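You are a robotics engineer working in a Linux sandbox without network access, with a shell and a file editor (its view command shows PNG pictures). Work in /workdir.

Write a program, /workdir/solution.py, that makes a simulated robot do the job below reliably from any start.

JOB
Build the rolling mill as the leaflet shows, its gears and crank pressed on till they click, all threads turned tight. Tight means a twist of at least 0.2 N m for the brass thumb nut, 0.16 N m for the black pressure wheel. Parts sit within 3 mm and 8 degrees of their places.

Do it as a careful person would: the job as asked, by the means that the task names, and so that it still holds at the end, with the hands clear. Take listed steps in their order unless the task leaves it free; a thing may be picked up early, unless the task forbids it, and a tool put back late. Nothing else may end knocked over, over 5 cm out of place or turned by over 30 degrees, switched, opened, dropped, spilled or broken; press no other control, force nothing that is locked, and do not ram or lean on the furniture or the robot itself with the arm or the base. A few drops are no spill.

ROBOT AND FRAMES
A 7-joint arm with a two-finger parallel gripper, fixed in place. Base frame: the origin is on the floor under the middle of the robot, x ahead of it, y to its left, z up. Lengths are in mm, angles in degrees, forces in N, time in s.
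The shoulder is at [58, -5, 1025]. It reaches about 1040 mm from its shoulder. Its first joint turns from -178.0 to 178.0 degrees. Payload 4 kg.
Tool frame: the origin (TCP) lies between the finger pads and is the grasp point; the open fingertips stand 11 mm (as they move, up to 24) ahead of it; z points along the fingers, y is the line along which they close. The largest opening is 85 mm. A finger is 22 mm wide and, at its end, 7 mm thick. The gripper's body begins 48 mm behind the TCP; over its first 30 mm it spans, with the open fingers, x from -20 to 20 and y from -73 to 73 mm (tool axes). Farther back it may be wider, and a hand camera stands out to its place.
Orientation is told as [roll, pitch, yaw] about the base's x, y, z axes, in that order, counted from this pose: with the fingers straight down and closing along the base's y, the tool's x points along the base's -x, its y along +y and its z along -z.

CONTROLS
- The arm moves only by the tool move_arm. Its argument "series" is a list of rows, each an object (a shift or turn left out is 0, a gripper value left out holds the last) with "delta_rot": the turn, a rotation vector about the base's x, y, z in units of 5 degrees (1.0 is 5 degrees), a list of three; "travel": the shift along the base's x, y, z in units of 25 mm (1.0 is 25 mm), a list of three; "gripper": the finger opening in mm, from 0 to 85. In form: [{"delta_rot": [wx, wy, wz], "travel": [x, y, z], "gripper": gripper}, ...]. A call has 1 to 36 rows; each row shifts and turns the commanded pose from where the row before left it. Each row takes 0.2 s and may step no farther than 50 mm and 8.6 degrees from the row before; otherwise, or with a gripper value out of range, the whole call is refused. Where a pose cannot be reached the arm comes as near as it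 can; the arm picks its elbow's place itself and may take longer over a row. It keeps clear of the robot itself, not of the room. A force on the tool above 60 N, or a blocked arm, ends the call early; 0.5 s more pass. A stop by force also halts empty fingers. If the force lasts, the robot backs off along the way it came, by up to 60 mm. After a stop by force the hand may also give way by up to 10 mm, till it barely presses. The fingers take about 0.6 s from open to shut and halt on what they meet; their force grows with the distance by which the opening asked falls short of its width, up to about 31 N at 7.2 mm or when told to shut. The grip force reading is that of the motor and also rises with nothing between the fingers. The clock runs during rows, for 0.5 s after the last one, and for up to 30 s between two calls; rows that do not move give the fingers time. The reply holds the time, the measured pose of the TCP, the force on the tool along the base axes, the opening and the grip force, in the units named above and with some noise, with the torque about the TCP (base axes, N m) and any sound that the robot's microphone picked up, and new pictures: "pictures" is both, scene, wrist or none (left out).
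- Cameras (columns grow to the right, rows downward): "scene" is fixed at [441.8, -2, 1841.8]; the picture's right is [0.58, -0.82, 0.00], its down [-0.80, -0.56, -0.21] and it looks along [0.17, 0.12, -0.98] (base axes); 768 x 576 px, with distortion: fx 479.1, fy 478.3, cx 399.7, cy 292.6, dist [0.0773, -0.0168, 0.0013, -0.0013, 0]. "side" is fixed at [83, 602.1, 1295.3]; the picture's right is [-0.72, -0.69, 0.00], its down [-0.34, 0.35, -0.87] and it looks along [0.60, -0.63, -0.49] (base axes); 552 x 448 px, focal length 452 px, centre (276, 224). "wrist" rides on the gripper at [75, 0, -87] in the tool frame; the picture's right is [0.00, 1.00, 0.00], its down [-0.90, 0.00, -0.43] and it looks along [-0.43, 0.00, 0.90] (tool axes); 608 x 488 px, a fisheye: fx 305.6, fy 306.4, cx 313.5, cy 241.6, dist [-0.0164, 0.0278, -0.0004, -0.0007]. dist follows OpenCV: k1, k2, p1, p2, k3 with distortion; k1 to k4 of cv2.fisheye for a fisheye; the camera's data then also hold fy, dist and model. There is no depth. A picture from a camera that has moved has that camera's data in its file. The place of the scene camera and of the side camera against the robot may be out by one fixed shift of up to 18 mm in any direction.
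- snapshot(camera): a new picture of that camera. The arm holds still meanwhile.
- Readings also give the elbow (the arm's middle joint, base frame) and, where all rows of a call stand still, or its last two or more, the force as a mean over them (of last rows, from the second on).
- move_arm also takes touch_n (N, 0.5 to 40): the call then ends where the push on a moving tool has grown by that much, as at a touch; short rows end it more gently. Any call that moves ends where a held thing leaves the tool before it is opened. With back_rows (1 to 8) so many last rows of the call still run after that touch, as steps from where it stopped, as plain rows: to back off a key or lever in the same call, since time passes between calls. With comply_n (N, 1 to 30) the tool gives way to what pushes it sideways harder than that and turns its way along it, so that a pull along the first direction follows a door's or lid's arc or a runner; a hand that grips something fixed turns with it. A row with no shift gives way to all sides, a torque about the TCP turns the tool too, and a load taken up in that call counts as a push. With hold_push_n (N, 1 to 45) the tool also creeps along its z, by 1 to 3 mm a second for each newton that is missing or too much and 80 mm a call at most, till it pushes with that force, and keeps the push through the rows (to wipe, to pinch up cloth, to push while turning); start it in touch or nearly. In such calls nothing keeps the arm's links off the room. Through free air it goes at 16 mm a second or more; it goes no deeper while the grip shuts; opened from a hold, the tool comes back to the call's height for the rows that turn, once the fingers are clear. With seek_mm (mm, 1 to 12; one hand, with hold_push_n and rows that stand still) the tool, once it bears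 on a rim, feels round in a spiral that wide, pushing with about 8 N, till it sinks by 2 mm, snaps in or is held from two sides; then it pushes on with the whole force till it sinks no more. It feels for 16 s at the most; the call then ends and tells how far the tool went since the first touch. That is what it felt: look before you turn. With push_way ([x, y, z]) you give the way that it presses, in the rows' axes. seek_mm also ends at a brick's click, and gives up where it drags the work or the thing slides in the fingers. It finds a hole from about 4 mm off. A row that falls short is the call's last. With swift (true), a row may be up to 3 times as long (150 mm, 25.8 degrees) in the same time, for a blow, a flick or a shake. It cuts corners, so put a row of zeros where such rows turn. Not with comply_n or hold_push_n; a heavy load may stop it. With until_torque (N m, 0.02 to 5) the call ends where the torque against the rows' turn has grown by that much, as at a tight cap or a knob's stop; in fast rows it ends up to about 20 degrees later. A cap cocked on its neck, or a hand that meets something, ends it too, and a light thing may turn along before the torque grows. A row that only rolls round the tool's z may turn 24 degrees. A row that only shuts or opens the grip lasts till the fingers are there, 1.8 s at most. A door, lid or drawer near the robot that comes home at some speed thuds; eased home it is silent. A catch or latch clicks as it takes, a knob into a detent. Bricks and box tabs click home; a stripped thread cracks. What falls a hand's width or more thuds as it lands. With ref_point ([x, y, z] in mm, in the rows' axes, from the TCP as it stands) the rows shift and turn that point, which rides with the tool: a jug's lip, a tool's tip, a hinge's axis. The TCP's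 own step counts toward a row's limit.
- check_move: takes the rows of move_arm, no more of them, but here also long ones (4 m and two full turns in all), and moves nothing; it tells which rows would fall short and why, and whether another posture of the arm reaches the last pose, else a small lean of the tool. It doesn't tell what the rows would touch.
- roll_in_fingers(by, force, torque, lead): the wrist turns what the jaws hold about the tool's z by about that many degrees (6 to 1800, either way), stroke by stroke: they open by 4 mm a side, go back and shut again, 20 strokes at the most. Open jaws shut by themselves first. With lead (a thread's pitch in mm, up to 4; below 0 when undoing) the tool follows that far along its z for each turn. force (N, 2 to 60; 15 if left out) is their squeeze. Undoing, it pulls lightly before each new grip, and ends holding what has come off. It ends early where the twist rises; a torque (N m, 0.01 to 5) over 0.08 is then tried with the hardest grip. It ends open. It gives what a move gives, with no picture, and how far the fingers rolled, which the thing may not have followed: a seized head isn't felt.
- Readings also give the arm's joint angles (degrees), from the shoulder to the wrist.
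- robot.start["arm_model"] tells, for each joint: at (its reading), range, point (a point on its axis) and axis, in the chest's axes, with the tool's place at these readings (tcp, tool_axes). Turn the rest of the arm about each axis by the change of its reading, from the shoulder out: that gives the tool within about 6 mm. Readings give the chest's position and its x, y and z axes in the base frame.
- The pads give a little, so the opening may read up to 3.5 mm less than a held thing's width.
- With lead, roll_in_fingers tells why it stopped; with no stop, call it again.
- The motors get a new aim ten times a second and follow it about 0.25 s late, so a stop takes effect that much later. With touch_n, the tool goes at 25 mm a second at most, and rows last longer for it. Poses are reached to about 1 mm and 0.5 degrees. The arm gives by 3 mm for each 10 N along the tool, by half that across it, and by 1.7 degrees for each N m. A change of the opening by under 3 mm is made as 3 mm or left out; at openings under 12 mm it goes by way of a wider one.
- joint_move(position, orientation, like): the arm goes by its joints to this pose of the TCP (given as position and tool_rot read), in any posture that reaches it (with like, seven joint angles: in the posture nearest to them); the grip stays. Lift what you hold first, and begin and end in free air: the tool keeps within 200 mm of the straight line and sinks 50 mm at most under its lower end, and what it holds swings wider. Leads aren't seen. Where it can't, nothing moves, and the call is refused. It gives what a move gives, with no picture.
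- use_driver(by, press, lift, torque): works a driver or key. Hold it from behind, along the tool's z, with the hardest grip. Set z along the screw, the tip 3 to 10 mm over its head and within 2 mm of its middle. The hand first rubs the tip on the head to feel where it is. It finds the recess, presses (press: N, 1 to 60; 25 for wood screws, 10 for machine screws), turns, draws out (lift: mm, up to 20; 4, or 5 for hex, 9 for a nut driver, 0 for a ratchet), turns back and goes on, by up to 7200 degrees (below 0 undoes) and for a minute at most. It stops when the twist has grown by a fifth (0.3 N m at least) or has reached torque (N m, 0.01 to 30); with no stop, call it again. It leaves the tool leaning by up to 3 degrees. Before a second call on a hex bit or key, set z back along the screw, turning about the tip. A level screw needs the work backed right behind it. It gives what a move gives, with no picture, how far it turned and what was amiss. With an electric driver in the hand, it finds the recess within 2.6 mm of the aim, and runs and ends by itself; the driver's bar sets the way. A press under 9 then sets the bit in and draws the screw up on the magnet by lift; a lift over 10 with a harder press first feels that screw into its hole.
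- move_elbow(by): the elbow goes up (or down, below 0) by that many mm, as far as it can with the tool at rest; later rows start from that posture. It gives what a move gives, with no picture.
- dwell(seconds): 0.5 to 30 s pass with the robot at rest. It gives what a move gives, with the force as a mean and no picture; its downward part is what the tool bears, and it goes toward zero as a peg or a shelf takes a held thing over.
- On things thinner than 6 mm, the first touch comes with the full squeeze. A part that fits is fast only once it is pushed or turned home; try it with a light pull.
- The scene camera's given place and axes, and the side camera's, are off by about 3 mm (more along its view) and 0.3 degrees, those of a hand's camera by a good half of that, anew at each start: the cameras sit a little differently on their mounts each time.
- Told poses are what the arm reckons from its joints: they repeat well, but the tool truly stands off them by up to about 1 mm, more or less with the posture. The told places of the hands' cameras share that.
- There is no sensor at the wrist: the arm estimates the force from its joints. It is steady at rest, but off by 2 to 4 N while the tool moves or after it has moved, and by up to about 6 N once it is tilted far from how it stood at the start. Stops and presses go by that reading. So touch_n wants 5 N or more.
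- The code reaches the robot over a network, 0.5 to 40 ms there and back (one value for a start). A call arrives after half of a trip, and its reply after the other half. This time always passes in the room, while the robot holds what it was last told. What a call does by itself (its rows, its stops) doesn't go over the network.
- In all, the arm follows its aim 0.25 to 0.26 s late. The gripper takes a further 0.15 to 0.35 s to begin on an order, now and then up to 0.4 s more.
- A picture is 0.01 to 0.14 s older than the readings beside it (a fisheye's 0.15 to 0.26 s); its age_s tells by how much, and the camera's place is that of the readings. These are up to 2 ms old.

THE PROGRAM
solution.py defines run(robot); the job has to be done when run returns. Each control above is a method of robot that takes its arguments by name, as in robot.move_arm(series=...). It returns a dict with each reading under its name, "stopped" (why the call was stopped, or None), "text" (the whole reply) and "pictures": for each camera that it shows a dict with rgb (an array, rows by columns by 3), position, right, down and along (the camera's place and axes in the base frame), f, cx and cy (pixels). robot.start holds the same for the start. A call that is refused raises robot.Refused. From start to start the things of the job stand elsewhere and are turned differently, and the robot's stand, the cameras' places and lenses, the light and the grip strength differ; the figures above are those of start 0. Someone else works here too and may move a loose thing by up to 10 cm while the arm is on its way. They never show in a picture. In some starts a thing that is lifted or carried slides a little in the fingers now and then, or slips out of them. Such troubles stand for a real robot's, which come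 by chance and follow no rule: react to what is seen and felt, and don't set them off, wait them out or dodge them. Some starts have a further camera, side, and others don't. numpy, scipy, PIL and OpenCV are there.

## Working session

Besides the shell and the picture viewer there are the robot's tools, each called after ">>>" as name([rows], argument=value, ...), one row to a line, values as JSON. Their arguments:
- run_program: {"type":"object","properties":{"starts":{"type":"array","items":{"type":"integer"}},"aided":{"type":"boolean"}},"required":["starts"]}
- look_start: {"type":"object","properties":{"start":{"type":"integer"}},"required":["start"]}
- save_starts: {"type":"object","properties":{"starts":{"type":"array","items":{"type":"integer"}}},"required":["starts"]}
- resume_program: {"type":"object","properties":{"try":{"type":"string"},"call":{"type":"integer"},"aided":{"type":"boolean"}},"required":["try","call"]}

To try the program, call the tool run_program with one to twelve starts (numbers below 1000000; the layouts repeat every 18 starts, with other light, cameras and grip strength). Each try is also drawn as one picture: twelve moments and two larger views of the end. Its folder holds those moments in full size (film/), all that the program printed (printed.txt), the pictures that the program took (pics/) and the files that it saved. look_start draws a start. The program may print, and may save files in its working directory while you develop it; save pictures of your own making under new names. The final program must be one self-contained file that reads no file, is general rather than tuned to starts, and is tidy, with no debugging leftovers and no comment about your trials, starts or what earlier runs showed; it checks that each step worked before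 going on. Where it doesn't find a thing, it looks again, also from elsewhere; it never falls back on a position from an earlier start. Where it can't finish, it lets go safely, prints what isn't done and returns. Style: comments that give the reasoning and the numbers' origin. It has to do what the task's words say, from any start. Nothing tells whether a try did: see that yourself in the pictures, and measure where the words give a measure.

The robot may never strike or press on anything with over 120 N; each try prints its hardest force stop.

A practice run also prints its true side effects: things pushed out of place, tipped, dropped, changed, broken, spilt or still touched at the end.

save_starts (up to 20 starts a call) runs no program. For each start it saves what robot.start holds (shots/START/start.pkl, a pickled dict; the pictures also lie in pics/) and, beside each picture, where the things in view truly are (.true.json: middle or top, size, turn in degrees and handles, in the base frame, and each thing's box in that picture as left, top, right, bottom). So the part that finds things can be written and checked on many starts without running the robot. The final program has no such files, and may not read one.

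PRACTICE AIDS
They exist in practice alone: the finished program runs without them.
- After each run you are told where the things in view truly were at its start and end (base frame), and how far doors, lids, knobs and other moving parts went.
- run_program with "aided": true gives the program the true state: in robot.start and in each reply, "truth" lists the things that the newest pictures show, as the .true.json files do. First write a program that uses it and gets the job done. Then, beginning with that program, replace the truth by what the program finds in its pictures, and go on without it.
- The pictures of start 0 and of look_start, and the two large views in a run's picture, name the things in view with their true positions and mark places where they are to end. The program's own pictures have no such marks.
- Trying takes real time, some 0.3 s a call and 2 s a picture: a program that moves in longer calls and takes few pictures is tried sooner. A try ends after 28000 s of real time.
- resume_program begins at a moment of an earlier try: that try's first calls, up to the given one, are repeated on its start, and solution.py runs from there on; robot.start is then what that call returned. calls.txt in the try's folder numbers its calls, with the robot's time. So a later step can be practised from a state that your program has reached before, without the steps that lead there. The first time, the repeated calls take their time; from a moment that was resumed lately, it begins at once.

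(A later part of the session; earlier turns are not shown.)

```bash
cd /workdir; wc -l src/*.py dev/*.py; cat dev/build.sh dev/lg.sh
```

```text
    11 src/00_head.py
   185 src/10_geom.py
    37 src/20_shapes.py
    99 src/25_parts.py
   210 src/30_view.py
   176 src/40_arm.py
   232 src/50_bench.py
   222 src/60_plan.py
    36 src/65_steps.py
   359 src/70_builder.py
    81 dev/base.py
    35 dev/ck.py
    32 dev/dims.py
    94 dev/dv.py
    12 dev/e1.py
    28 dev/e2.py
    17 dev/e3.py
    21 dev/e4.py
    33 dev/e5.py
    11 dev/e6.py
    14 dev/e7.py
    32 dev/log.py
    15 dev/m.py
    12 dev/q.py
  1567 dev/sol.py
    12 dev/t.py
     9 dev/t2.py
    17 dev/tp.py
    23 dev/vw.py
  3632 total
#!/bin/bash
# build.sh [extra files]: src -> dev/sol.py ; solution.py = src + extras
cd /workdir; cat src/*.py > dev/sol.py; cat src/*.py > solution.py
for f in "$@"; do cat dev/$f >> solution.py; done
#!/bin/bash
cat /workdir/runs/$1*/log.txt | grep -v "way h" | sed 's/the force on the tool changed.*/TOUCH/; s/ T\[[^]]*\]//; s/; the commanded pose is now the measured one//' | cut -c1-${2:-260}
```

```bash
cd /workdir; cat src/00_head.py src/10_geom.py src/20_shapes.py src/25_parts.py
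```

```text
"""Builds the rolling mill of the leaflet."""
import collections
import copy
import functools
import itertools
import re

import cv2
import numpy as np
from scipy import ndimage
from scipy.spatial.transform import Rotation

# ---------------------------------------------------------------- geometry
# A pose is a 4 x 4 matrix; lengths are in mm and angles in degrees.

X, Y, Z = np.eye(3)
inv = np.linalg.inv


def norm(v):
    return np.linalg.norm(v, axis=-1)


def unit(v):
    v = np.asarray(v, float)
    return v / (np.linalg.norm(v, axis=-1, keepdims=True) + 1e-12)


def wrap(angle, period=360.0):
    return (angle + period / 2) % period - period / 2


def shift(*v):
    pose = np.eye(4)
    pose[:3, 3] = np.ravel(v)
    return pose


def turn(axis, angle=1.0):
    pose = np.eye(4)
    pose[:3, :3] = cv2.Rodrigues(np.radians(angle) * np.asarray(axis, float))[0]
    return pose


def apply(pose, points):
    return np.asarray(points, float) @ pose[:3, :3].T + pose[:3, 3]


def at(pose, point):
    """The same orientation at another place."""
    pose = pose.copy()
    pose[:3, 3] = point
    return pose


def turn_between(a, b):
    """The rotation vector (base axes) that takes pose a's axes to pose b's."""
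    return Rotation.from_matrix(b[:3, :3] @ a[:3, :3].T).as_rotvec(degrees=True)


def heading(v):
    return np.degrees(np.arctan2(v[1], v[0]))


def angle_between(a, b):
    return np.degrees(np.arccos(np.clip(unit(a) @ unit(b), -1, 1)))


def nudge(pose, x):
    """The pose shifted by x[:3] and turned about its origin by x[3:], in the outer axes."""
    return at(turn(x[3:6]) @ pose, pose[:3, 3] + x[:3])


def between(a, b, part):
    return nudge(a, part * np.r_[b[:3, 3] - a[:3, 3], turn_between(a, b)])


def spaced(lo, hi, step):
    count = max(1, int(round(abs(hi - lo) / step)))
    return lo + (hi - lo) * (np.arange(count) + 0.5) / count


class Box:
    """An axis-parallel box given by its three ranges; a number h stands for (-h, h)."""

    def __init__(self, *ranges):
        self.lo, self.hi = np.array([sorted(r) if np.ndim(r) else (-r, r) for r in ranges], float).T

    def distance(self, points):
        q = np.abs(points - (self.lo + self.hi) / 2) - (self.hi - self.lo) / 2
        return np.maximum(np.maximum(q[..., 0], q[..., 1]), q[..., 2])

    def edges(self, step):
        """Rows of a point on an edge and the edge's direction there."""
        rows = []
        for i, j, k in ((0, 1, 2), (1, 2, 0), (2, 0, 1)):
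            along = spaced(self.lo[i], self.hi[i], step)
            for a, b in itertools.product((self.lo, self.hi), repeat=2):
                row = np.zeros((len(along), 6))
                row[:, i], row[:, j], row[:, k], row[:, 3 + i] = along, a[j], b[k], 1
                rows.append(row)
        return rows

    def outline(self, eye, step):
        return []


class Round:
    """A cylinder or cone about a line through centre, along a coordinate axis from lo to hi."""

    def __init__(self, axis, lo, hi, radius, end_radius=None, centre=(0, 0, 0)):
        self.axis, self.centre, self.ends = axis, np.array(centre, float), (lo, hi)
        self.radii = (radius, radius if end_radius is None else end_radius)

    def distance(self, points):
        i = int(np.argmax(self.axis))
        q = points - self.centre
        h, r = q[..., i], np.hypot(q[..., i - 1], q[..., i - 2])
        return np.maximum(np.maximum(self.ends[0] - h, h - self.ends[1]),
                          r - np.interp(h, self.ends, self.radii))

    def edges(self, step):
        rows = []
        a, b = np.roll(self.axis, 1), np.roll(self.axis, 2)
        for h, r in zip(self.ends, self.radii):
            t = spaced(0, 2 * np.pi, min(step / r, 0.5))[:, None]
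            out = np.cos(t) * a + np.sin(t) * b
            rows.append(np.hstack([self.centre + h * self.axis + r * out, np.cross(self.axis, out)]))
        return rows

    def line(self, out, step):
        """The straight line on the mantle that lies in the direction out."""
        h = spaced(*self.ends, step)[:, None]
        way = unit(np.diff(self.ends) * self.axis + np.diff(self.radii) * out)
        points = self.centre + h * self.axis + np.interp(h, self.ends, self.radii) * out
        return np.hstack([points, np.broadcast_to(way, points.shape)])

    def outline(self, eye, step):
        q = eye - self.centre
        q = q - (q @ self.axis) * self.axis
        c = min(1.0, np.mean(self.radii) / (norm(q) + 1e-9))
        side = np.sqrt(1 - c * c) * np.cross(self.axis, unit(q))
        return [self.line(c * unit(q) + s * side, step) for s in (-1, 1)]


class Shape:
    """A thing's form: the union of solids less the cuts."""

    def __init__(self, solids, cuts=(), step=1.5):
        self.solids, self.cuts, self.step = list(solids), list(cuts), step
        rows = [e for piece in self.solids + self.cuts for e in piece.edges(step)]
        rows += [cut.line(s * np.roll(cut.axis, 1), step)
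                 for cut in self.cuts if isinstance(cut, Round) for s in (-1, 1)]
        rows = np.vstack(rows)
        # A true edge has neither none, half nor all of a small ring round it in the material.
        a = unit(np.cross(rows[:, 3:], np.eye(3)[np.argmin(np.abs(rows[:, 3:]), 1)]))
        b = np.cross(rows[:, 3:], a)
        filled = sum(self.distance(rows[:, :3] + 0.2 * (np.cos(t) * a + np.sin(t) * b)) < 0
                     for t in spaced(0, 2 * np.pi, np.pi / 4))
        self.edges = rows[filled % 4 != 0]
        self.points = self.edges[:, :3]
        self.hulls = [np.vstack(solid.edges(step))[:, :3] for solid in self.solids]
        self.lo, self.hi = self.points.min(0), self.points.max(0)
        self.middle = (self.lo + self.hi) / 2
        self.radius = norm(self.points - self.middle).max()

    def distance(self, points):
        """Below 0 inside; outside, never more than the true distance."""
        d = np.minimum.reduce([solid.distance(points) for solid in self.solids])
        return np.maximum.reduce([d] + [-cut.distance(points) + 0.01 for cut in self.cuts])

    def core(self):
        """Points well inside the material."""
        points = np.array(list(itertools.product(*[spaced(a, b, 2.5) for a, b in zip(self.lo, self.hi)])))
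        points = points[self.distance(points) < -2]
        return np.random.default_rng(0).permutation(points)[:300]

    def hides(self, points, eye):
        """Which of the points the shape hides from the eye (all in its own axes)."""
        way = unit(eye - points)
        end = np.minimum(norm(eye - points) - 25, norm(points - self.middle) + self.radius)
        gone = np.full(len(points), 0.8)
        hidden = np.zeros(len(points), bool)
        live = np.arange(len(points))
        while len(live):
            d = self.distance(points[live] + gone[live, None] * way[live])
            hidden[live] = d < -0.1
            gone[live] += np.maximum(d, 0.7 + 0.1 * gone[live])
            live = live[~hidden[live] & (gone[live] < end[live])]
        return hidden

    def seen_edges(self, eye):
        rows = np.vstack([self.edges] + [e for s in self.solids for e in s.outline(eye, self.step)])
        rows = rows[self.distance(rows[:, :3]) > -0.1]
        return rows[~self.hides(rows[:, :3], eye)]


# ---------------------------------------------------------------- the hand

def tip_reach(opening):
    """How far the fingertips stand ahead of the TCP: they swing on links 57.5 mm long."""
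    return np.sqrt(57.5 ** 2 - (opening / 2 - 5.7) ** 2) - 33


def pads(opening):
    tip = tip_reach(opening)
    return [Box(11, (s * opening / 2, s * (opening / 2 + 7)), (tip - 37.5, tip)) for s in (-1, 1)]


HANDS = {}


def hand_shape(opening, margin=0.0):
    """The gripper, wrist and camera in tool axes, from the data sheet and side views."""
    key = round(opening), margin
    if key not in HANDS:
        half, tip = key[0] / 2, tip_reach(key[0])
        boxes = pads(key[0])
        for s in (-1, 1):
            boxes += [Box(8, (s * half, s * (half + 12)), (tip - 38, tip - 4)),
                      Box(13.5, (s * (half + 1), s * (half + 18)), (tip - 45, tip - 31)),
                      Box(19.5, (s * (half + 1), s * (half + 32)), (tip - 58, tip - 38)),
                      Box(19.5, (0, s * (half / 2 + 52)), (-72, min(tip - 58, -47)))]
        boxes += [Box(20, 73, (-95, -62)), Box(31, 42, (-100, -66)),
                  Box((62, 100), 15, (-118, -82)), Box((-62, -30), 20, (-125, -85)),
                  Box((30, 85), 46, (-172, -140))]
        for box in boxes:
            box.lo, box.hi = box.lo - margin, box.hi + margin
        HANDS[key] = Shape(boxes + [Round(Z, -350, -92, 40)], step=5)
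        HANDS[key].corners = np.array([corner for box in boxes
                                       for corner in itertools.product(*zip(box.lo, box.hi))])
    return HANDS[key]


# ---------------------------------------------------------------- the kit
# Sizes are measured in the hand camera's pictures. The mill's axes: x runs along the rollers
# toward the crank, y from the front to the back, z up from the table top.

SIDES = (-1, 1)
SLOT, STUD, PEG = 42.0, 35.0, 45.0      # the slots' x, the studs' y, the table pegs' y
SILL, PEDESTAL, TOP = 33.8, 60.8, 112.0


def frame_shape():
    solids, cuts = [Box(65.5, 61.6, (1, 16.2))], []
    for s in SIDES:
        column = (s * 31.4, s * 52.6)
        solids += [Box(column, 43.6, (16.2, TOP)), Box(23.7, (s * 38.4, s * 51.6), (16.2, PEDESTAL)),
                   Round(Z, TOP, 124.7, 3.05, centre=(s * SLOT, -s * STUD, 0)),
                   Round(Z, TOP, 136.7, 3.7, centre=(s * SLOT, s * STUD, 0))]
        solids += [Round(Z, PEDESTAL, 71.3, 2.3, centre=(t * 12, s * PEG, 0)) for t in SIDES]
        cuts += [Box((s * 33.7, s * 50.3), 15.1, (SILL, TOP)), Box(column, 11.45, (SILL, TOP))]
    return Shape(solids, cuts, step=2)


def block_shape(height, *notches):
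    return Shape([Box(7.5, 14.4, (0, height))],
                 [Round(X, -7.5, 7.5, 7.2, centre=(0, 0, z)) for z in notches])


def roller_shape(*more):
    return Shape([Round(X, -29.3, 29.3, 17), Round(X, -54, -29.3, 6.8), Round(X, 29.3, 55, 6.8),
                  Round(X, 55, 68, 5.2), *more])


class Kind:
    """A sort of thing: its form and colour, how many the kit has and how it may lie.

    The first of its rests is the way it is laid out, in its wooden stand if it has one; the
    others, turned by the given falls, are how it can come to lie once it has tipped over.
    """

    def __init__(self, name, count, colour, shape, axis=None, half_turn=False, stand=None, falls=()):
        self.name, self.count, self.colour, self.shape = name, count, colour, shape
        self.axis, self.stand = axis, stand
        self.twins = [np.eye(4)] + [turn(Z, 180)] * half_turn
        self.rests = [shift(0, 0, -stand.lo[2] if stand else 0)]
        for fall in falls:
            self.rests.append(shift(0, 0, -apply(fall, shape.points)[:, 2].min()) @ fall)

    def yaws(self, rest, step):
        """The turns about the vertical under which it looks different."""
        if self.axis is not None and abs(rest[2, :3] @ self.axis) > 0.99:
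            return [0.0]
        return np.arange(0, 180 if len(self.twins) > 1 and abs(rest[2, 2]) > 0.99 else 360, step)


FRAME = frame_shape()
GREEN, RED, BLACK, STEEL, BRASS, BRONZE, GLARE, WOOD, OTHER = range(9)
AS_IS, ON_FACE, ON_END, OVER = np.eye(4), turn(Y, 90), turn(X, 90), turn(X, 180)
GEAR = Shape([Round(X, -6.1, 6.1, 17.2)], [Round(X, -6.1, 6.1, 5.5)])
POCKET = Shape([Box(26, 20, (-22.2, -17)), Box(11, 15, (-17, -10))], step=4)
CRADLE = Shape([Box(46, 36, (-22, -17))] + [Box((s * 17, s * 27), 20, (-17, -12)) for s in SIDES], step=4)

LOWER = Kind("lower bearing", 2, BRONZE, block_shape(20, 20), None, True, falls=(ON_FACE, ON_END, OVER))
UPPER = Kind("upper bearing", 2, BRONZE, block_shape(20, 0), None, True, falls=(ON_FACE, ON_END, OVER))
SPACER = Kind("spacer", 2, BLACK, block_shape(35, 0, 35), None, True, falls=(ON_FACE, ON_END))
LONG = Kind("long roller", 1, STEEL, roller_shape(Round(X, 68, 85.5, 3.8)), X, stand=CRADLE, falls=(AS_IS,))
SHORT = Kind("short roller", 1, STEEL, roller_shape(), X, stand=CRADLE, falls=(AS_IS,))
TABLE = Kind("steel table", 2, STEEL, Shape(
    [Box(22, 21.9, (0, 10))], [Round(Z, 0, 10, 3.3, centre=(s * 12, 0, 0)) for s in SIDES]), None, True)
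PLATE = Kind("top plate", 1, GREEN, Shape(
    [Box(53, 44, (0, 9)), Round(Z, 9, 18.8, 13), Round(Z, 18.8, 36, 3.2)],
    [Round(Z, 0, 9, 4.1, centre=(s * SLOT, t * STUD, 0)) for s in SIDES for t in (-1, 0, 1)]), None, True)
NUT = Kind("thumb nut", 2, BRASS, Shape([Round(Z, 0, 16, 12.2)], [Round(Z, 0, 16, 4)]), Z,
           falls=(ON_FACE,))
WHEEL = Kind("pressure wheel", 2, BLACK, Shape(
    [Round(Z, 0, 12, 3.7), Round(Z, 12, 22.5, 7.6), Round(Z, 22.5, 30, 17.9), Round(Z, 30, 44.4, 12.8)]), Z,
    falls=(turn(Y, 108), turn(Y, 58), OVER))
TEE = Kind("centre gear", 1, STEEL, Shape(
    [Round(Z, 0, 8, 24), Round(Z, 8, 38.7, 8), Round(X, -26, 26, 3.4, centre=(0, 0, 31.6))]), None, True,
    falls=(turn(X, 118), turn(X, 118) @ turn(Z, 19), turn(X, 118) @ turn(Z, -19), OVER))
BLACK_GEAR = Kind("black gear", 1, BLACK, GEAR, X, True, stand=POCKET, falls=(ON_FACE, AS_IS))
BRASS_GEAR = Kind("brass gear", 1, BRASS, GEAR, X, True, stand=POCKET, falls=(ON_FACE, AS_IS))
CRANK = Kind("crank", 1, RED, Shape(
    [Round(Z, 0, 15, 9.9), Box((0, 46), 6, (0, 4.6)), Round(Z, 4.6, 36, 7.8, centre=(39, 0, 0)),
     Round(Z, 36, 44, 7.8, 5.9, centre=(39, 0, 0))],
    [Round(Z, 0, 15, 4.6)]), falls=(turn(X, 90), turn(X, -90), turn(Y, 215)))
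BLOCK = Kind("wooden block", 1, WOOD, Shape(
    [Box(55, 18, (0, 16))], [Round(Z, 3, 16, 4.2, centre=(s * 32, 0, 0)) for s in SIDES]), None, True)
PARTS = (LOWER, UPPER, SPACER, LONG, SHORT, TABLE, PLATE, NUT, WHEEL, TEE, BLACK_GEAR, BRASS_GEAR, CRANK)


class Thing:
    def __init__(self, kind, pose):
        self.kind, self.shape, self.pose = kind, kind.shape, pose
        self.loose = True

    @property
    def middle(self):
        return apply(self.pose, self.shape.middle)
```

```bash
cd /workdir; cat src/30_view.py src/40_arm.py
```

```text
# ---------------------------------------------------------------- pictures

class View:
    """One picture with its camera. For the hand's camera also the tool's pose and opening."""

    def __init__(self, picture, tool=None, opening=None):
        self.rgb = np.ascontiguousarray(picture["rgb"])
        self.f = np.array([picture["f"], picture.get("fy", picture["f"])])
        self.centre = np.array([picture["cx"], picture["cy"]])
        self.dist = np.array(picture.get("dist", np.zeros(5)), float)
        self.fisheye = picture.get("model") == "fisheye"
        self.told = shift(picture["position"])
        axes = np.array([picture["right"], picture["down"], picture["along"]]).T
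        self.told[:3, :3] = Rotation.from_matrix(axes).as_matrix()
        self.pose, self.tool, self.opening = self.told, tool, opening
        # The root evens out light and shade, so that edges count alike in both.
        soft = cv2.GaussianBlur(self.rgb.astype(np.float32), (0, 0), 0.7)
        self.image = np.sqrt((soft + 6) / np.percentile(soft, 70)).astype(np.float32)

    @property
    def eye(self):
        return self.pose[:3, 3]

    def edge_maps(self):
        """For eight directions, how clearly an edge runs across each within a pixel (0 to 1)."""
        gx, gy = (cv2.Sobel(self.image, cv2.CV_32F, *order) / 8 for order in ((1, 0), (0, 1)))
        slope = np.array([norm(gx * np.cos(t) + gy * np.sin(t)) for t in np.arange(8) * np.pi / 8])
        clear = np.clip((slope - np.roll(slope, 4, 0) - 0.012) / 0.04, 0, 1).astype(np.float32)
        return np.array([cv2.GaussianBlur(cv2.dilate(m, np.ones((3, 3))), (0, 0), 0.7) for m in clear])

    def lens(self, q):
        """The pixels of points given in the camera's axes (OpenCV's two lens models)."""
        x, y, z, k = q[..., 0], q[..., 1], q[..., 2], self.dist
        if self.fisheye:
            r = np.hypot(x, y) + 1e-9
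            t = np.arctan2(r, z)
            t2 = t * t
            gain = t * (1 + t2 * (k[0] + t2 * (k[1] + t2 * (k[2] + t2 * k[3])))) / r
            u, v = x * gain, y * gain
        else:
            x, y = x / np.maximum(z, 1), y / np.maximum(z, 1)
            r2 = np.minimum(x * x + y * y, 1.5)
            gain = 1 + r2 * (k[0] + r2 * (k[1] + r2 * k[4]))
            u = x * gain + 2 * k[2] * x * y + k[3] * (r2 + 2 * x * x)
            v = y * gain + 2 * k[3] * x * y + k[2] * (r2 + 2 * y * y)
        return np.stack([u, v], -1) * self.f + self.centre

    def project(self, points):
        return self.lens(apply(inv(self.pose), points))

    def rays(self, pixels):
        matrix = np.array([[self.f[0], 0, self.centre[0]], [0, self.f[1], self.centre[1]], [0, 0, 1]])
        undo = cv2.fisheye.undistortPoints if self.fisheye else cv2.undistortPoints
        flat = undo(np.array(pixels, float).reshape(-1, 1, 2), matrix, self.dist)[:, 0]
        rays = unit(np.c_[flat, np.ones(len(flat))] @ self.pose[:3, :3].T)
        return rays.reshape(np.shape(pixels)[:-1] + (3,))

    def on_level(self, pixels, z):
        rays = self.rays(pixels)
        return self.eye + rays * (z - self.eye[2]) / rays[..., 2:]

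    def within(self, pixels, border=4):
        size = np.array(self.rgb.shape[1::-1])
        inside = ((pixels > border) & (pixels < size - 1 - border)).all(-1)
        # The fisheye's corners are black.
        return inside & (norm((pixels - self.centre) / self.f) < 1.1) if self.fisheye else inside

    def cover(self, shape, pose):
        """The mask of the pixels that a shape covers, its cuts included."""
        mask = np.zeros(self.rgb.shape[:2], np.uint8)
        for hull in shape.hulls:
            q = apply(inv(self.pose) @ pose, hull)
            q = q[q[:, 2] > 20]
            if len(q) > 2:
                corners = cv2.convexHull(np.round(self.lens(q) * 8).astype(np.int32))
                cv2.fillConvexPoly(mask, corners, 1, shift=3)
        return mask > 0

    def open_pixels(self):
        """The mask of the pixels that show the room rather than the hand or the lens's rim."""
        mask = self.within(np.indices(self.rgb.shape[:2])[::-1].transpose(1, 2, 0))
        return mask if self.tool is None else mask & ~self.cover(hand_shape(self.opening, 1.0), self.tool)

    def marked(self, mask, points):
        """A mask's values where the points appear."""
        pixels = np.clip(np.round(self.project(points)).astype(int), 0, np.array(mask.shape[::-1]) - 1)
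        return mask[pixels[..., 1], pixels[..., 0]]


def grow(mask, by):
    return cv2.dilate(mask.astype(np.uint8), np.ones((2 * by + 1, 2 * by + 1))) > 0


def sample(image, pixels):
    """The image's values at pixels of any array shape."""
    flat = np.asarray(pixels, np.float32).reshape(-1, 2)
    # OpenCV takes maps of under 32768 a side.
    grid = np.resize(flat, (len(flat) // 1024 + 1, 1024, 2))
    values = cv2.remap(image, grid, None, cv2.INTER_LINEAR, borderMode=cv2.BORDER_REPLICATE)
    return values.reshape((-1,) + image.shape[2:])[:len(flat)].reshape(pixels.shape[:-1] + image.shape[2:])


def visible_edges(view, shape, pose, others=()):
    """The edge rows (own axes) of a shape that neither it, the hand nor the others hide."""
    return in_sight(view, shape, pose, shape.seen_edges(apply(inv(pose), view.eye)), others)


def in_sight(view, shape, pose, rows, others):
    """Those of a shape's points that are in the picture and behind neither the hand nor the others."""
    rows = rows[view.within(view.project(apply(pose, rows[:, :3])))]
    if view.tool is not None and not view.marked(view.open_pixels, apply(pose, rows[:, :3])).all():
        others = [(hand_shape(view.opening, 1.0), view.tool), *others]
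    middle = apply(pose, shape.middle)
    for other, place in others:
        aside = norm(np.cross(apply(place, other.middle) - middle, unit(view.eye - middle)))
        if aside < shape.radius + other.radius:
            back = inv(place)
            rows = rows[~other.hides(apply(back @ pose, rows[:, :3]), apply(back, view.eye))]
    return rows


def edge_pixels(view, rows, local):
    """Pixels and pixel normals of edge rows, given the shape's pose in the camera's axes."""
    pixels = view.lens(apply(local, rows[:, :3]))
    way = unit(view.lens(apply(local, rows[:, :3] + 0.2 * rows[:, 3:])) - pixels)
    return pixels, way[:, ::-1] * [1, -1]


def nearest_edges(view, pixels, normals, reach):
    """How far along each normal the picture's edge lies (px), and how clear it is (0 to 1)."""
    steps = np.arange(-reach - 1.5, reach + 1.6, 0.5)
    line = pixels[:, None] + steps[:, None] * normals[:, None]
    side = (normals[:, ::-1] * [1, -1])[:, None]
    left, mid, right = (sample(view.image, line + s * side) for s in (-1, 0, 1))
    profile = (left + mid + right) / 3
    # An edge that crosses the line aslant belongs to something else.
    slope = norm(profile[:, 2:] - profile[:, :-2])
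    clear = slope - 0.5 * norm(left - right)[:, 1:-1]
    a, b, c = slope[:, :-2], slope[:, 1:-1], slope[:, 2:]
    # Wood grain and sensor noise stay under a slope of 0.015; a part's edges have 0.03 and more.
    strength = np.clip(clear[:, 1:-1] - 0.012, 0, None) * ((b >= a) & (b > c))
    best = np.argmax(np.sqrt(strength) * np.exp(-(steps[2:-2] / reach) ** 2), 1)
    pick = np.arange(len(best)), best
    offset = steps[2:-2][best] + 0.25 * (a - c)[pick] / np.minimum((a - 2 * b + c)[pick], -1e-6)
    return np.clip(offset, -reach - 1, reach + 1), np.minimum(strength[pick] / 0.03, 1)


def fit_edges(terms, spread, reaches=(4, 3, 2, 1.5, 1.5), start=None):
    """The parameters that lay model edges on the pictures' edges, and the share that then match.

    Each term is (view, edge rows, function from the parameters to the pose in the camera's axes).
    spread tells how far each parameter is expected to be from 0; one with 0 stays fixed.
    """
    spread = np.asarray(spread, float)
    free = np.flatnonzero(spread)
    x = np.zeros(len(spread)) if start is None else np.array(start, float)
    terms = [term for term in terms if len(term[1]) >= 8]
    if not terms:
        return x, 0.0
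    for reach in reaches:
        slopes, misses, weights = [], [], []
        for view, rows, local in terms:
            pixels, normals = edge_pixels(view, rows, local(x))
            miss, weight = nearest_edges(view, pixels, normals, reach)
            moved = [view.lens(apply(local(x + 0.01 * e), rows[:, :3])) for e in np.eye(len(x))[free]]
            slopes.append(((np.reshape(moved, (-1,) + pixels.shape) - pixels) * normals).sum(2).T / 0.01)
            misses.append(miss)
            weights.append(weight)
        slope, miss, weight = np.vstack(slopes), np.hstack(misses), np.hstack(weights)
        step, prior = np.zeros(len(free)), 1 / spread[free] ** 2
        for _ in range(5):
            w = weight / (1 + ((miss - slope @ step) / (0.35 * reach)) ** 2)
            step = np.linalg.solve(slope.T @ (w[:, None] * slope) + np.diag(prior),
                                   slope.T @ (w * miss) - prior * x[free])
        x[free] += step
    return x, float(np.mean(weight * (np.abs(miss - slope @ step) < 1)))


def fit_pose(views, shape, pose, spread, others=(), reaches=(4, 3, 2, 1.5, 1.5)):
    """A shape's pose refined in the views (spread as for nudge), and the share of matched edges."""
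    terms = [(view, visible_edges(view, shape, pose, others),
              lambda x, back=inv(view.pose): back @ nudge(pose, x)) for view in views]
    x, score = fit_edges(terms, spread, reaches)
    return nudge(pose, x), score


def search(view, shape, poses, reach, mask):
    """Each pose slid level by up to reach mm to where its edges in the mask match best, best first."""
    found = []
    for pose in poses:
        rows = shape.seen_edges(apply(inv(pose), view.eye))
        rows = rows[view.marked(mask, apply(pose, rows[:, :3]))]
        if len(rows) < 25:
            continue
        pixels, normals = edge_pixels(view, rows[::len(rows) // 200 + 1], inv(view.pose) @ pose)
        middle = apply(pose, shape.middle)
        most = int(reach * view.f[0] / norm(middle - view.eye)) + 1
        steps = np.arange(-most, most + 1, most // 14 + 1)
        way = np.round(np.arctan2(normals[:, 1], normals[:, 0]) * 8 / np.pi).astype(int) % 8
        column, row = np.round(pixels).astype(int).T[..., None, None]
        _, height, width = view.edge_maps.shape
        match = view.edge_maps[way[:, None, None], np.clip(row + steps[:, None], 0, height - 1),
                               np.clip(column + steps, 0, width - 1)].mean(0)
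        best = steps[list(np.unravel_index(match.argmax(), match.shape))][::-1]
        found.append((match.max(), shift(view.on_level(view.project(middle) + best, middle[2]) - middle) @ pose))
    return [pose for _, pose in sorted(found, key=lambda entry: -entry[0])]


# ---------------------------------------------------------------- the arm

FINGERS_DOWN = np.diag([-1.0, 1.0, -1.0, 1.0])


class Trouble(Exception):
    """A step did not go as it should."""


def lean_to(way):
    """The least turn that takes straight down to the given direction."""
    return turn(unit(np.cross(-Z, way)), angle_between(-Z, way))


class Arm:
    """The robot's controls in terms of poses, with a model of what the arm can reach."""

    def __init__(self, robot):
        self.robot = robot
        start, model = robot.start, robot.start["arm_model"]
        joints = np.array(model["point"])
        self.shoulder = np.array(start["chest position"]) + [joints[0][0], joints[0][1], joints[1][2]]
        self.upper, self.fore = norm(joints[3] - joints[1]), norm(joints[5] - joints[3])
        self.hand = norm(model["tcp"] - joints[5])
        self.sounds = []
        self.read(start)
        self.mount = inv(self.pose) @ View(start["pictures"]["wrist"]).told     # the camera in tool axes
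        self.aim, self.readings = self.pose.copy(), 1

    def read(self, reply):
        self.reply, self.opening = reply, reply["opening"]
        self.pose = shift(reply["position"])
        self.pose[:3, :3] = Rotation.from_euler("xyz", reply["tool_rot"], degrees=True).as_matrix()
        self.pose = self.pose @ FINGERS_DOWN
        self.force = np.array(reply.get("mean force", reply["wrist_force"]), float)
        self.sounds += re.findall("snap|click|thud|crack", reply["text"])
        return reply

    @property
    def place(self):
        return self.pose[:3, 3]

    def empty(self):
        """Whether the fingers have lost what they held; no part is gripped at under 12 mm."""
        return self.opening < 5 or "left the tool" in self.reply["text"]

    def posture(self, poses):
        """With the elbow up: the wrist's distance from the shoulder, its bend and its roll."""
        x, y, z, place = np.moveaxis(poses[..., :3, :], -1, 0)
        line = place - self.hand * z - self.shoulder
        span, side = norm(line), unit(np.cross(Z, line))
        cosine = np.clip((self.upper ** 2 + span ** 2 - self.fore ** 2) / (2 * self.upper * span), -1, 1)[..., None]
        fore = unit(line - self.upper * unit(cosine * line + np.sqrt(1 - cosine ** 2) * np.cross(line, side)))
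        # Where the fingers point above the forearm's line, the wrist bends the other way.
        way = np.sign((np.cross(fore, z) * side).sum(-1))
        bend = way * np.degrees(np.arccos(np.clip((fore * z).sum(-1), -1, 1)))
        return span, bend, np.degrees(np.arctan2((fore * y).sum(-1), (fore * x).sum(-1)))

    def strain(self, poses):
        """0 for a comfortable pose, rising toward the joints' ends, infinite beyond them.

        Past 130 degrees of roll the arm swings its elbow out sideways, and a wrist that is
        nearly straight has to spin fast, so both are avoided.
        """
        span, bend, roll = self.posture(poses)
        slack = self.upper + self.fore - span
        strain = sum(np.maximum(0, excess) for excess in (
            (25 - slack) / 10, (bend - 100) / 10, (abs(roll) - 115) / 8, (330 - span) / 30))
        return np.where((slack < 4) | (span < 270) | (bend < 12) | (bend > 113) | (abs(roll) > 140), np.inf, strain)

    def facing(self, point):
        return heading(np.asarray(point)[:2] - self.shoulder[:2])

    def stance(self, point, lean=0.0, spin=0.0):
        """A tool pose: the fingers lean away from the robot; at spin 0 the camera is beyond them."""
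        return (shift(point) @ turn(Z, self.facing(point)) @ turn(Y, -lean)
                @ turn(Z, 180 + spin) @ FINGERS_DOWN)

    def spin(self, pose):
        """The tool's turn about its z, counted so that it has no jump within the wrist's range."""
        yaw = heading((inv(lean_to(pose[:3, 2])) @ pose)[:3, 0])
        wrist = self.facing(pose[:3, 3] - self.hand * pose[:3, 2])
        return wrist + wrap(yaw - wrist)

    def sweep(self, a, b):
        """Poses along the straight way from a to b that keep the wrist's roll off its stop."""
        spins = self.spin(a), self.spin(b)
        swing = abs(spins[1] - spins[0]) + angle_between(a[:3, 2], b[:3, 2])
        count = int(max(norm(b[:3, 3] - a[:3, 3]) / 44, swing / 8)) + 1
        poses = []
        for part in np.arange(1, count + 1) / count:
            mix = (1 - part) * a + part * b
            poses.append(shift(mix[:3, 3]) @ lean_to(mix[:3, 2])
                         @ turn(Z, 180 + np.interp(part, (0, 1), spins)) @ FINGERS_DOWN)
        return poses

    def move(self, *poses, grip=None, pace=45.0, rest=0, picture=False, **options):
        """Goes through the poses in straight lines, pace mm a row. Returns why it stopped, or None."""
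        rows, last = [], self.aim
        for pose in poses or [self.aim]:
            way, rot = pose[:3, 3] - last[:3, 3], turn_between(last, pose)
            if pose is not (poses or [pose])[-1] and norm(way) + norm(rot) < 0.5:
                continue
            count = int(max(norm(way) / pace, norm(rot) / 8.4)) + 1
            rows += [{"travel": (way / count / 25).tolist(), "delta_rot": (rot / count / 5).tolist()}
                     for _ in range(count)]
            last = pose
        rows += [{"travel": [0, 0, 0]} for _ in range(rest)]
        if grip is not None:
            rows[0]["gripper"] = float(np.clip(grip, 0, 85))
        moved = norm(last[:3, 3] - self.aim[:3, 3]) > 1.5
        while rows:
            series, rows = rows[:36], rows[36:]
            shown = {"pictures": "wrist"} if picture and not rows else {}
            reply = self.read(self.robot.move_arm(series=series, **shown, **options))
            stopped = reply["stopped"] or ("out of reach" if "out of reach" in reply["text"] else None)
            if stopped or "hold_push_n" in options:
                self.lose_aim()
                return stopped
        # The tool lands about 0.3 mm off the commanded pose, which is not told: a running mean
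        # of the readings since the last stop finds it.
        self.aim = last.copy()
        if moved and rest and not options:
            self.readings += 1
            self.aim = between(self.aim, self.pose, 1 / min(self.readings, 6))
        return None

    def lose_aim(self):
        self.aim, self.readings = self.pose.copy(), 0

    def go(self, *poses, **options):
        """A move through free air."""
        stopped = self.move(*poses, **options)
        if stopped:
            raise Trouble(f"a move ended early: {stopped}")

    def look(self, *poses, **options):
        """Moves, comes to rest and takes a picture with the hand's camera."""
        self.go(*poses, rest=3, picture=True, **options)
        view = View(self.reply["pictures"]["wrist"], self.pose, self.opening)
        view.pose = self.pose @ self.mount
        return view

    def within_reach(self, pose):
        """The pose with the fingers leaned outward as far as it takes to reach it."""
        axis = unit(np.cross(pose[:3, 3] - self.shoulder, Z))
        for lean in range(60):
            leaning = nudge(pose, np.r_[0, 0, 0, lean * axis])
            if self.posture(leaning)[0] < self.upper + self.fore - 4:
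                break
        return leaning

    def roll(self, by, **options):
        """Turns what is between the fingers. Returns how far they rolled and why they stopped."""
        reply = self.read(self.robot.roll_in_fingers(by=by, **options))
        self.lose_aim()
        return reply["fingers rolled"], reply["stopped"] or ""

    def rise_and_untwist(self, height):
        """Goes straight up or down to a height and turns the wrist back toward mid-range."""
        raised = at(self.aim, [*self.aim[:2, 3], height])
        roll = 0.8 * self.reply["joint angles"][6]
        self.go(*[raised @ turn(Z, roll * part) for part in np.linspace(0, 1, 5)])

    def unwind(self, point):
        """Takes up the posture that the model assumes, elbow up and wrist mid-range, at a point."""
        self.rise_and_untwist(point[2])
        pose = self.stance(point)
        self.go(*self.sweep(self.aim, pose))
        if abs(self.reply["joint angles"][2]) > 25:
            angles = Rotation.from_matrix((pose @ FINGERS_DOWN)[:3, :3]).as_euler("xyz", degrees=True)
            self.read(self.robot.joint_move(position=pose[:3, 3].tolist(), orientation=angles.tolist(),
                                            like=[float(self.facing(point)), 15, 0, 85, 0, 80, 0]))
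            self.lose_aim()
```

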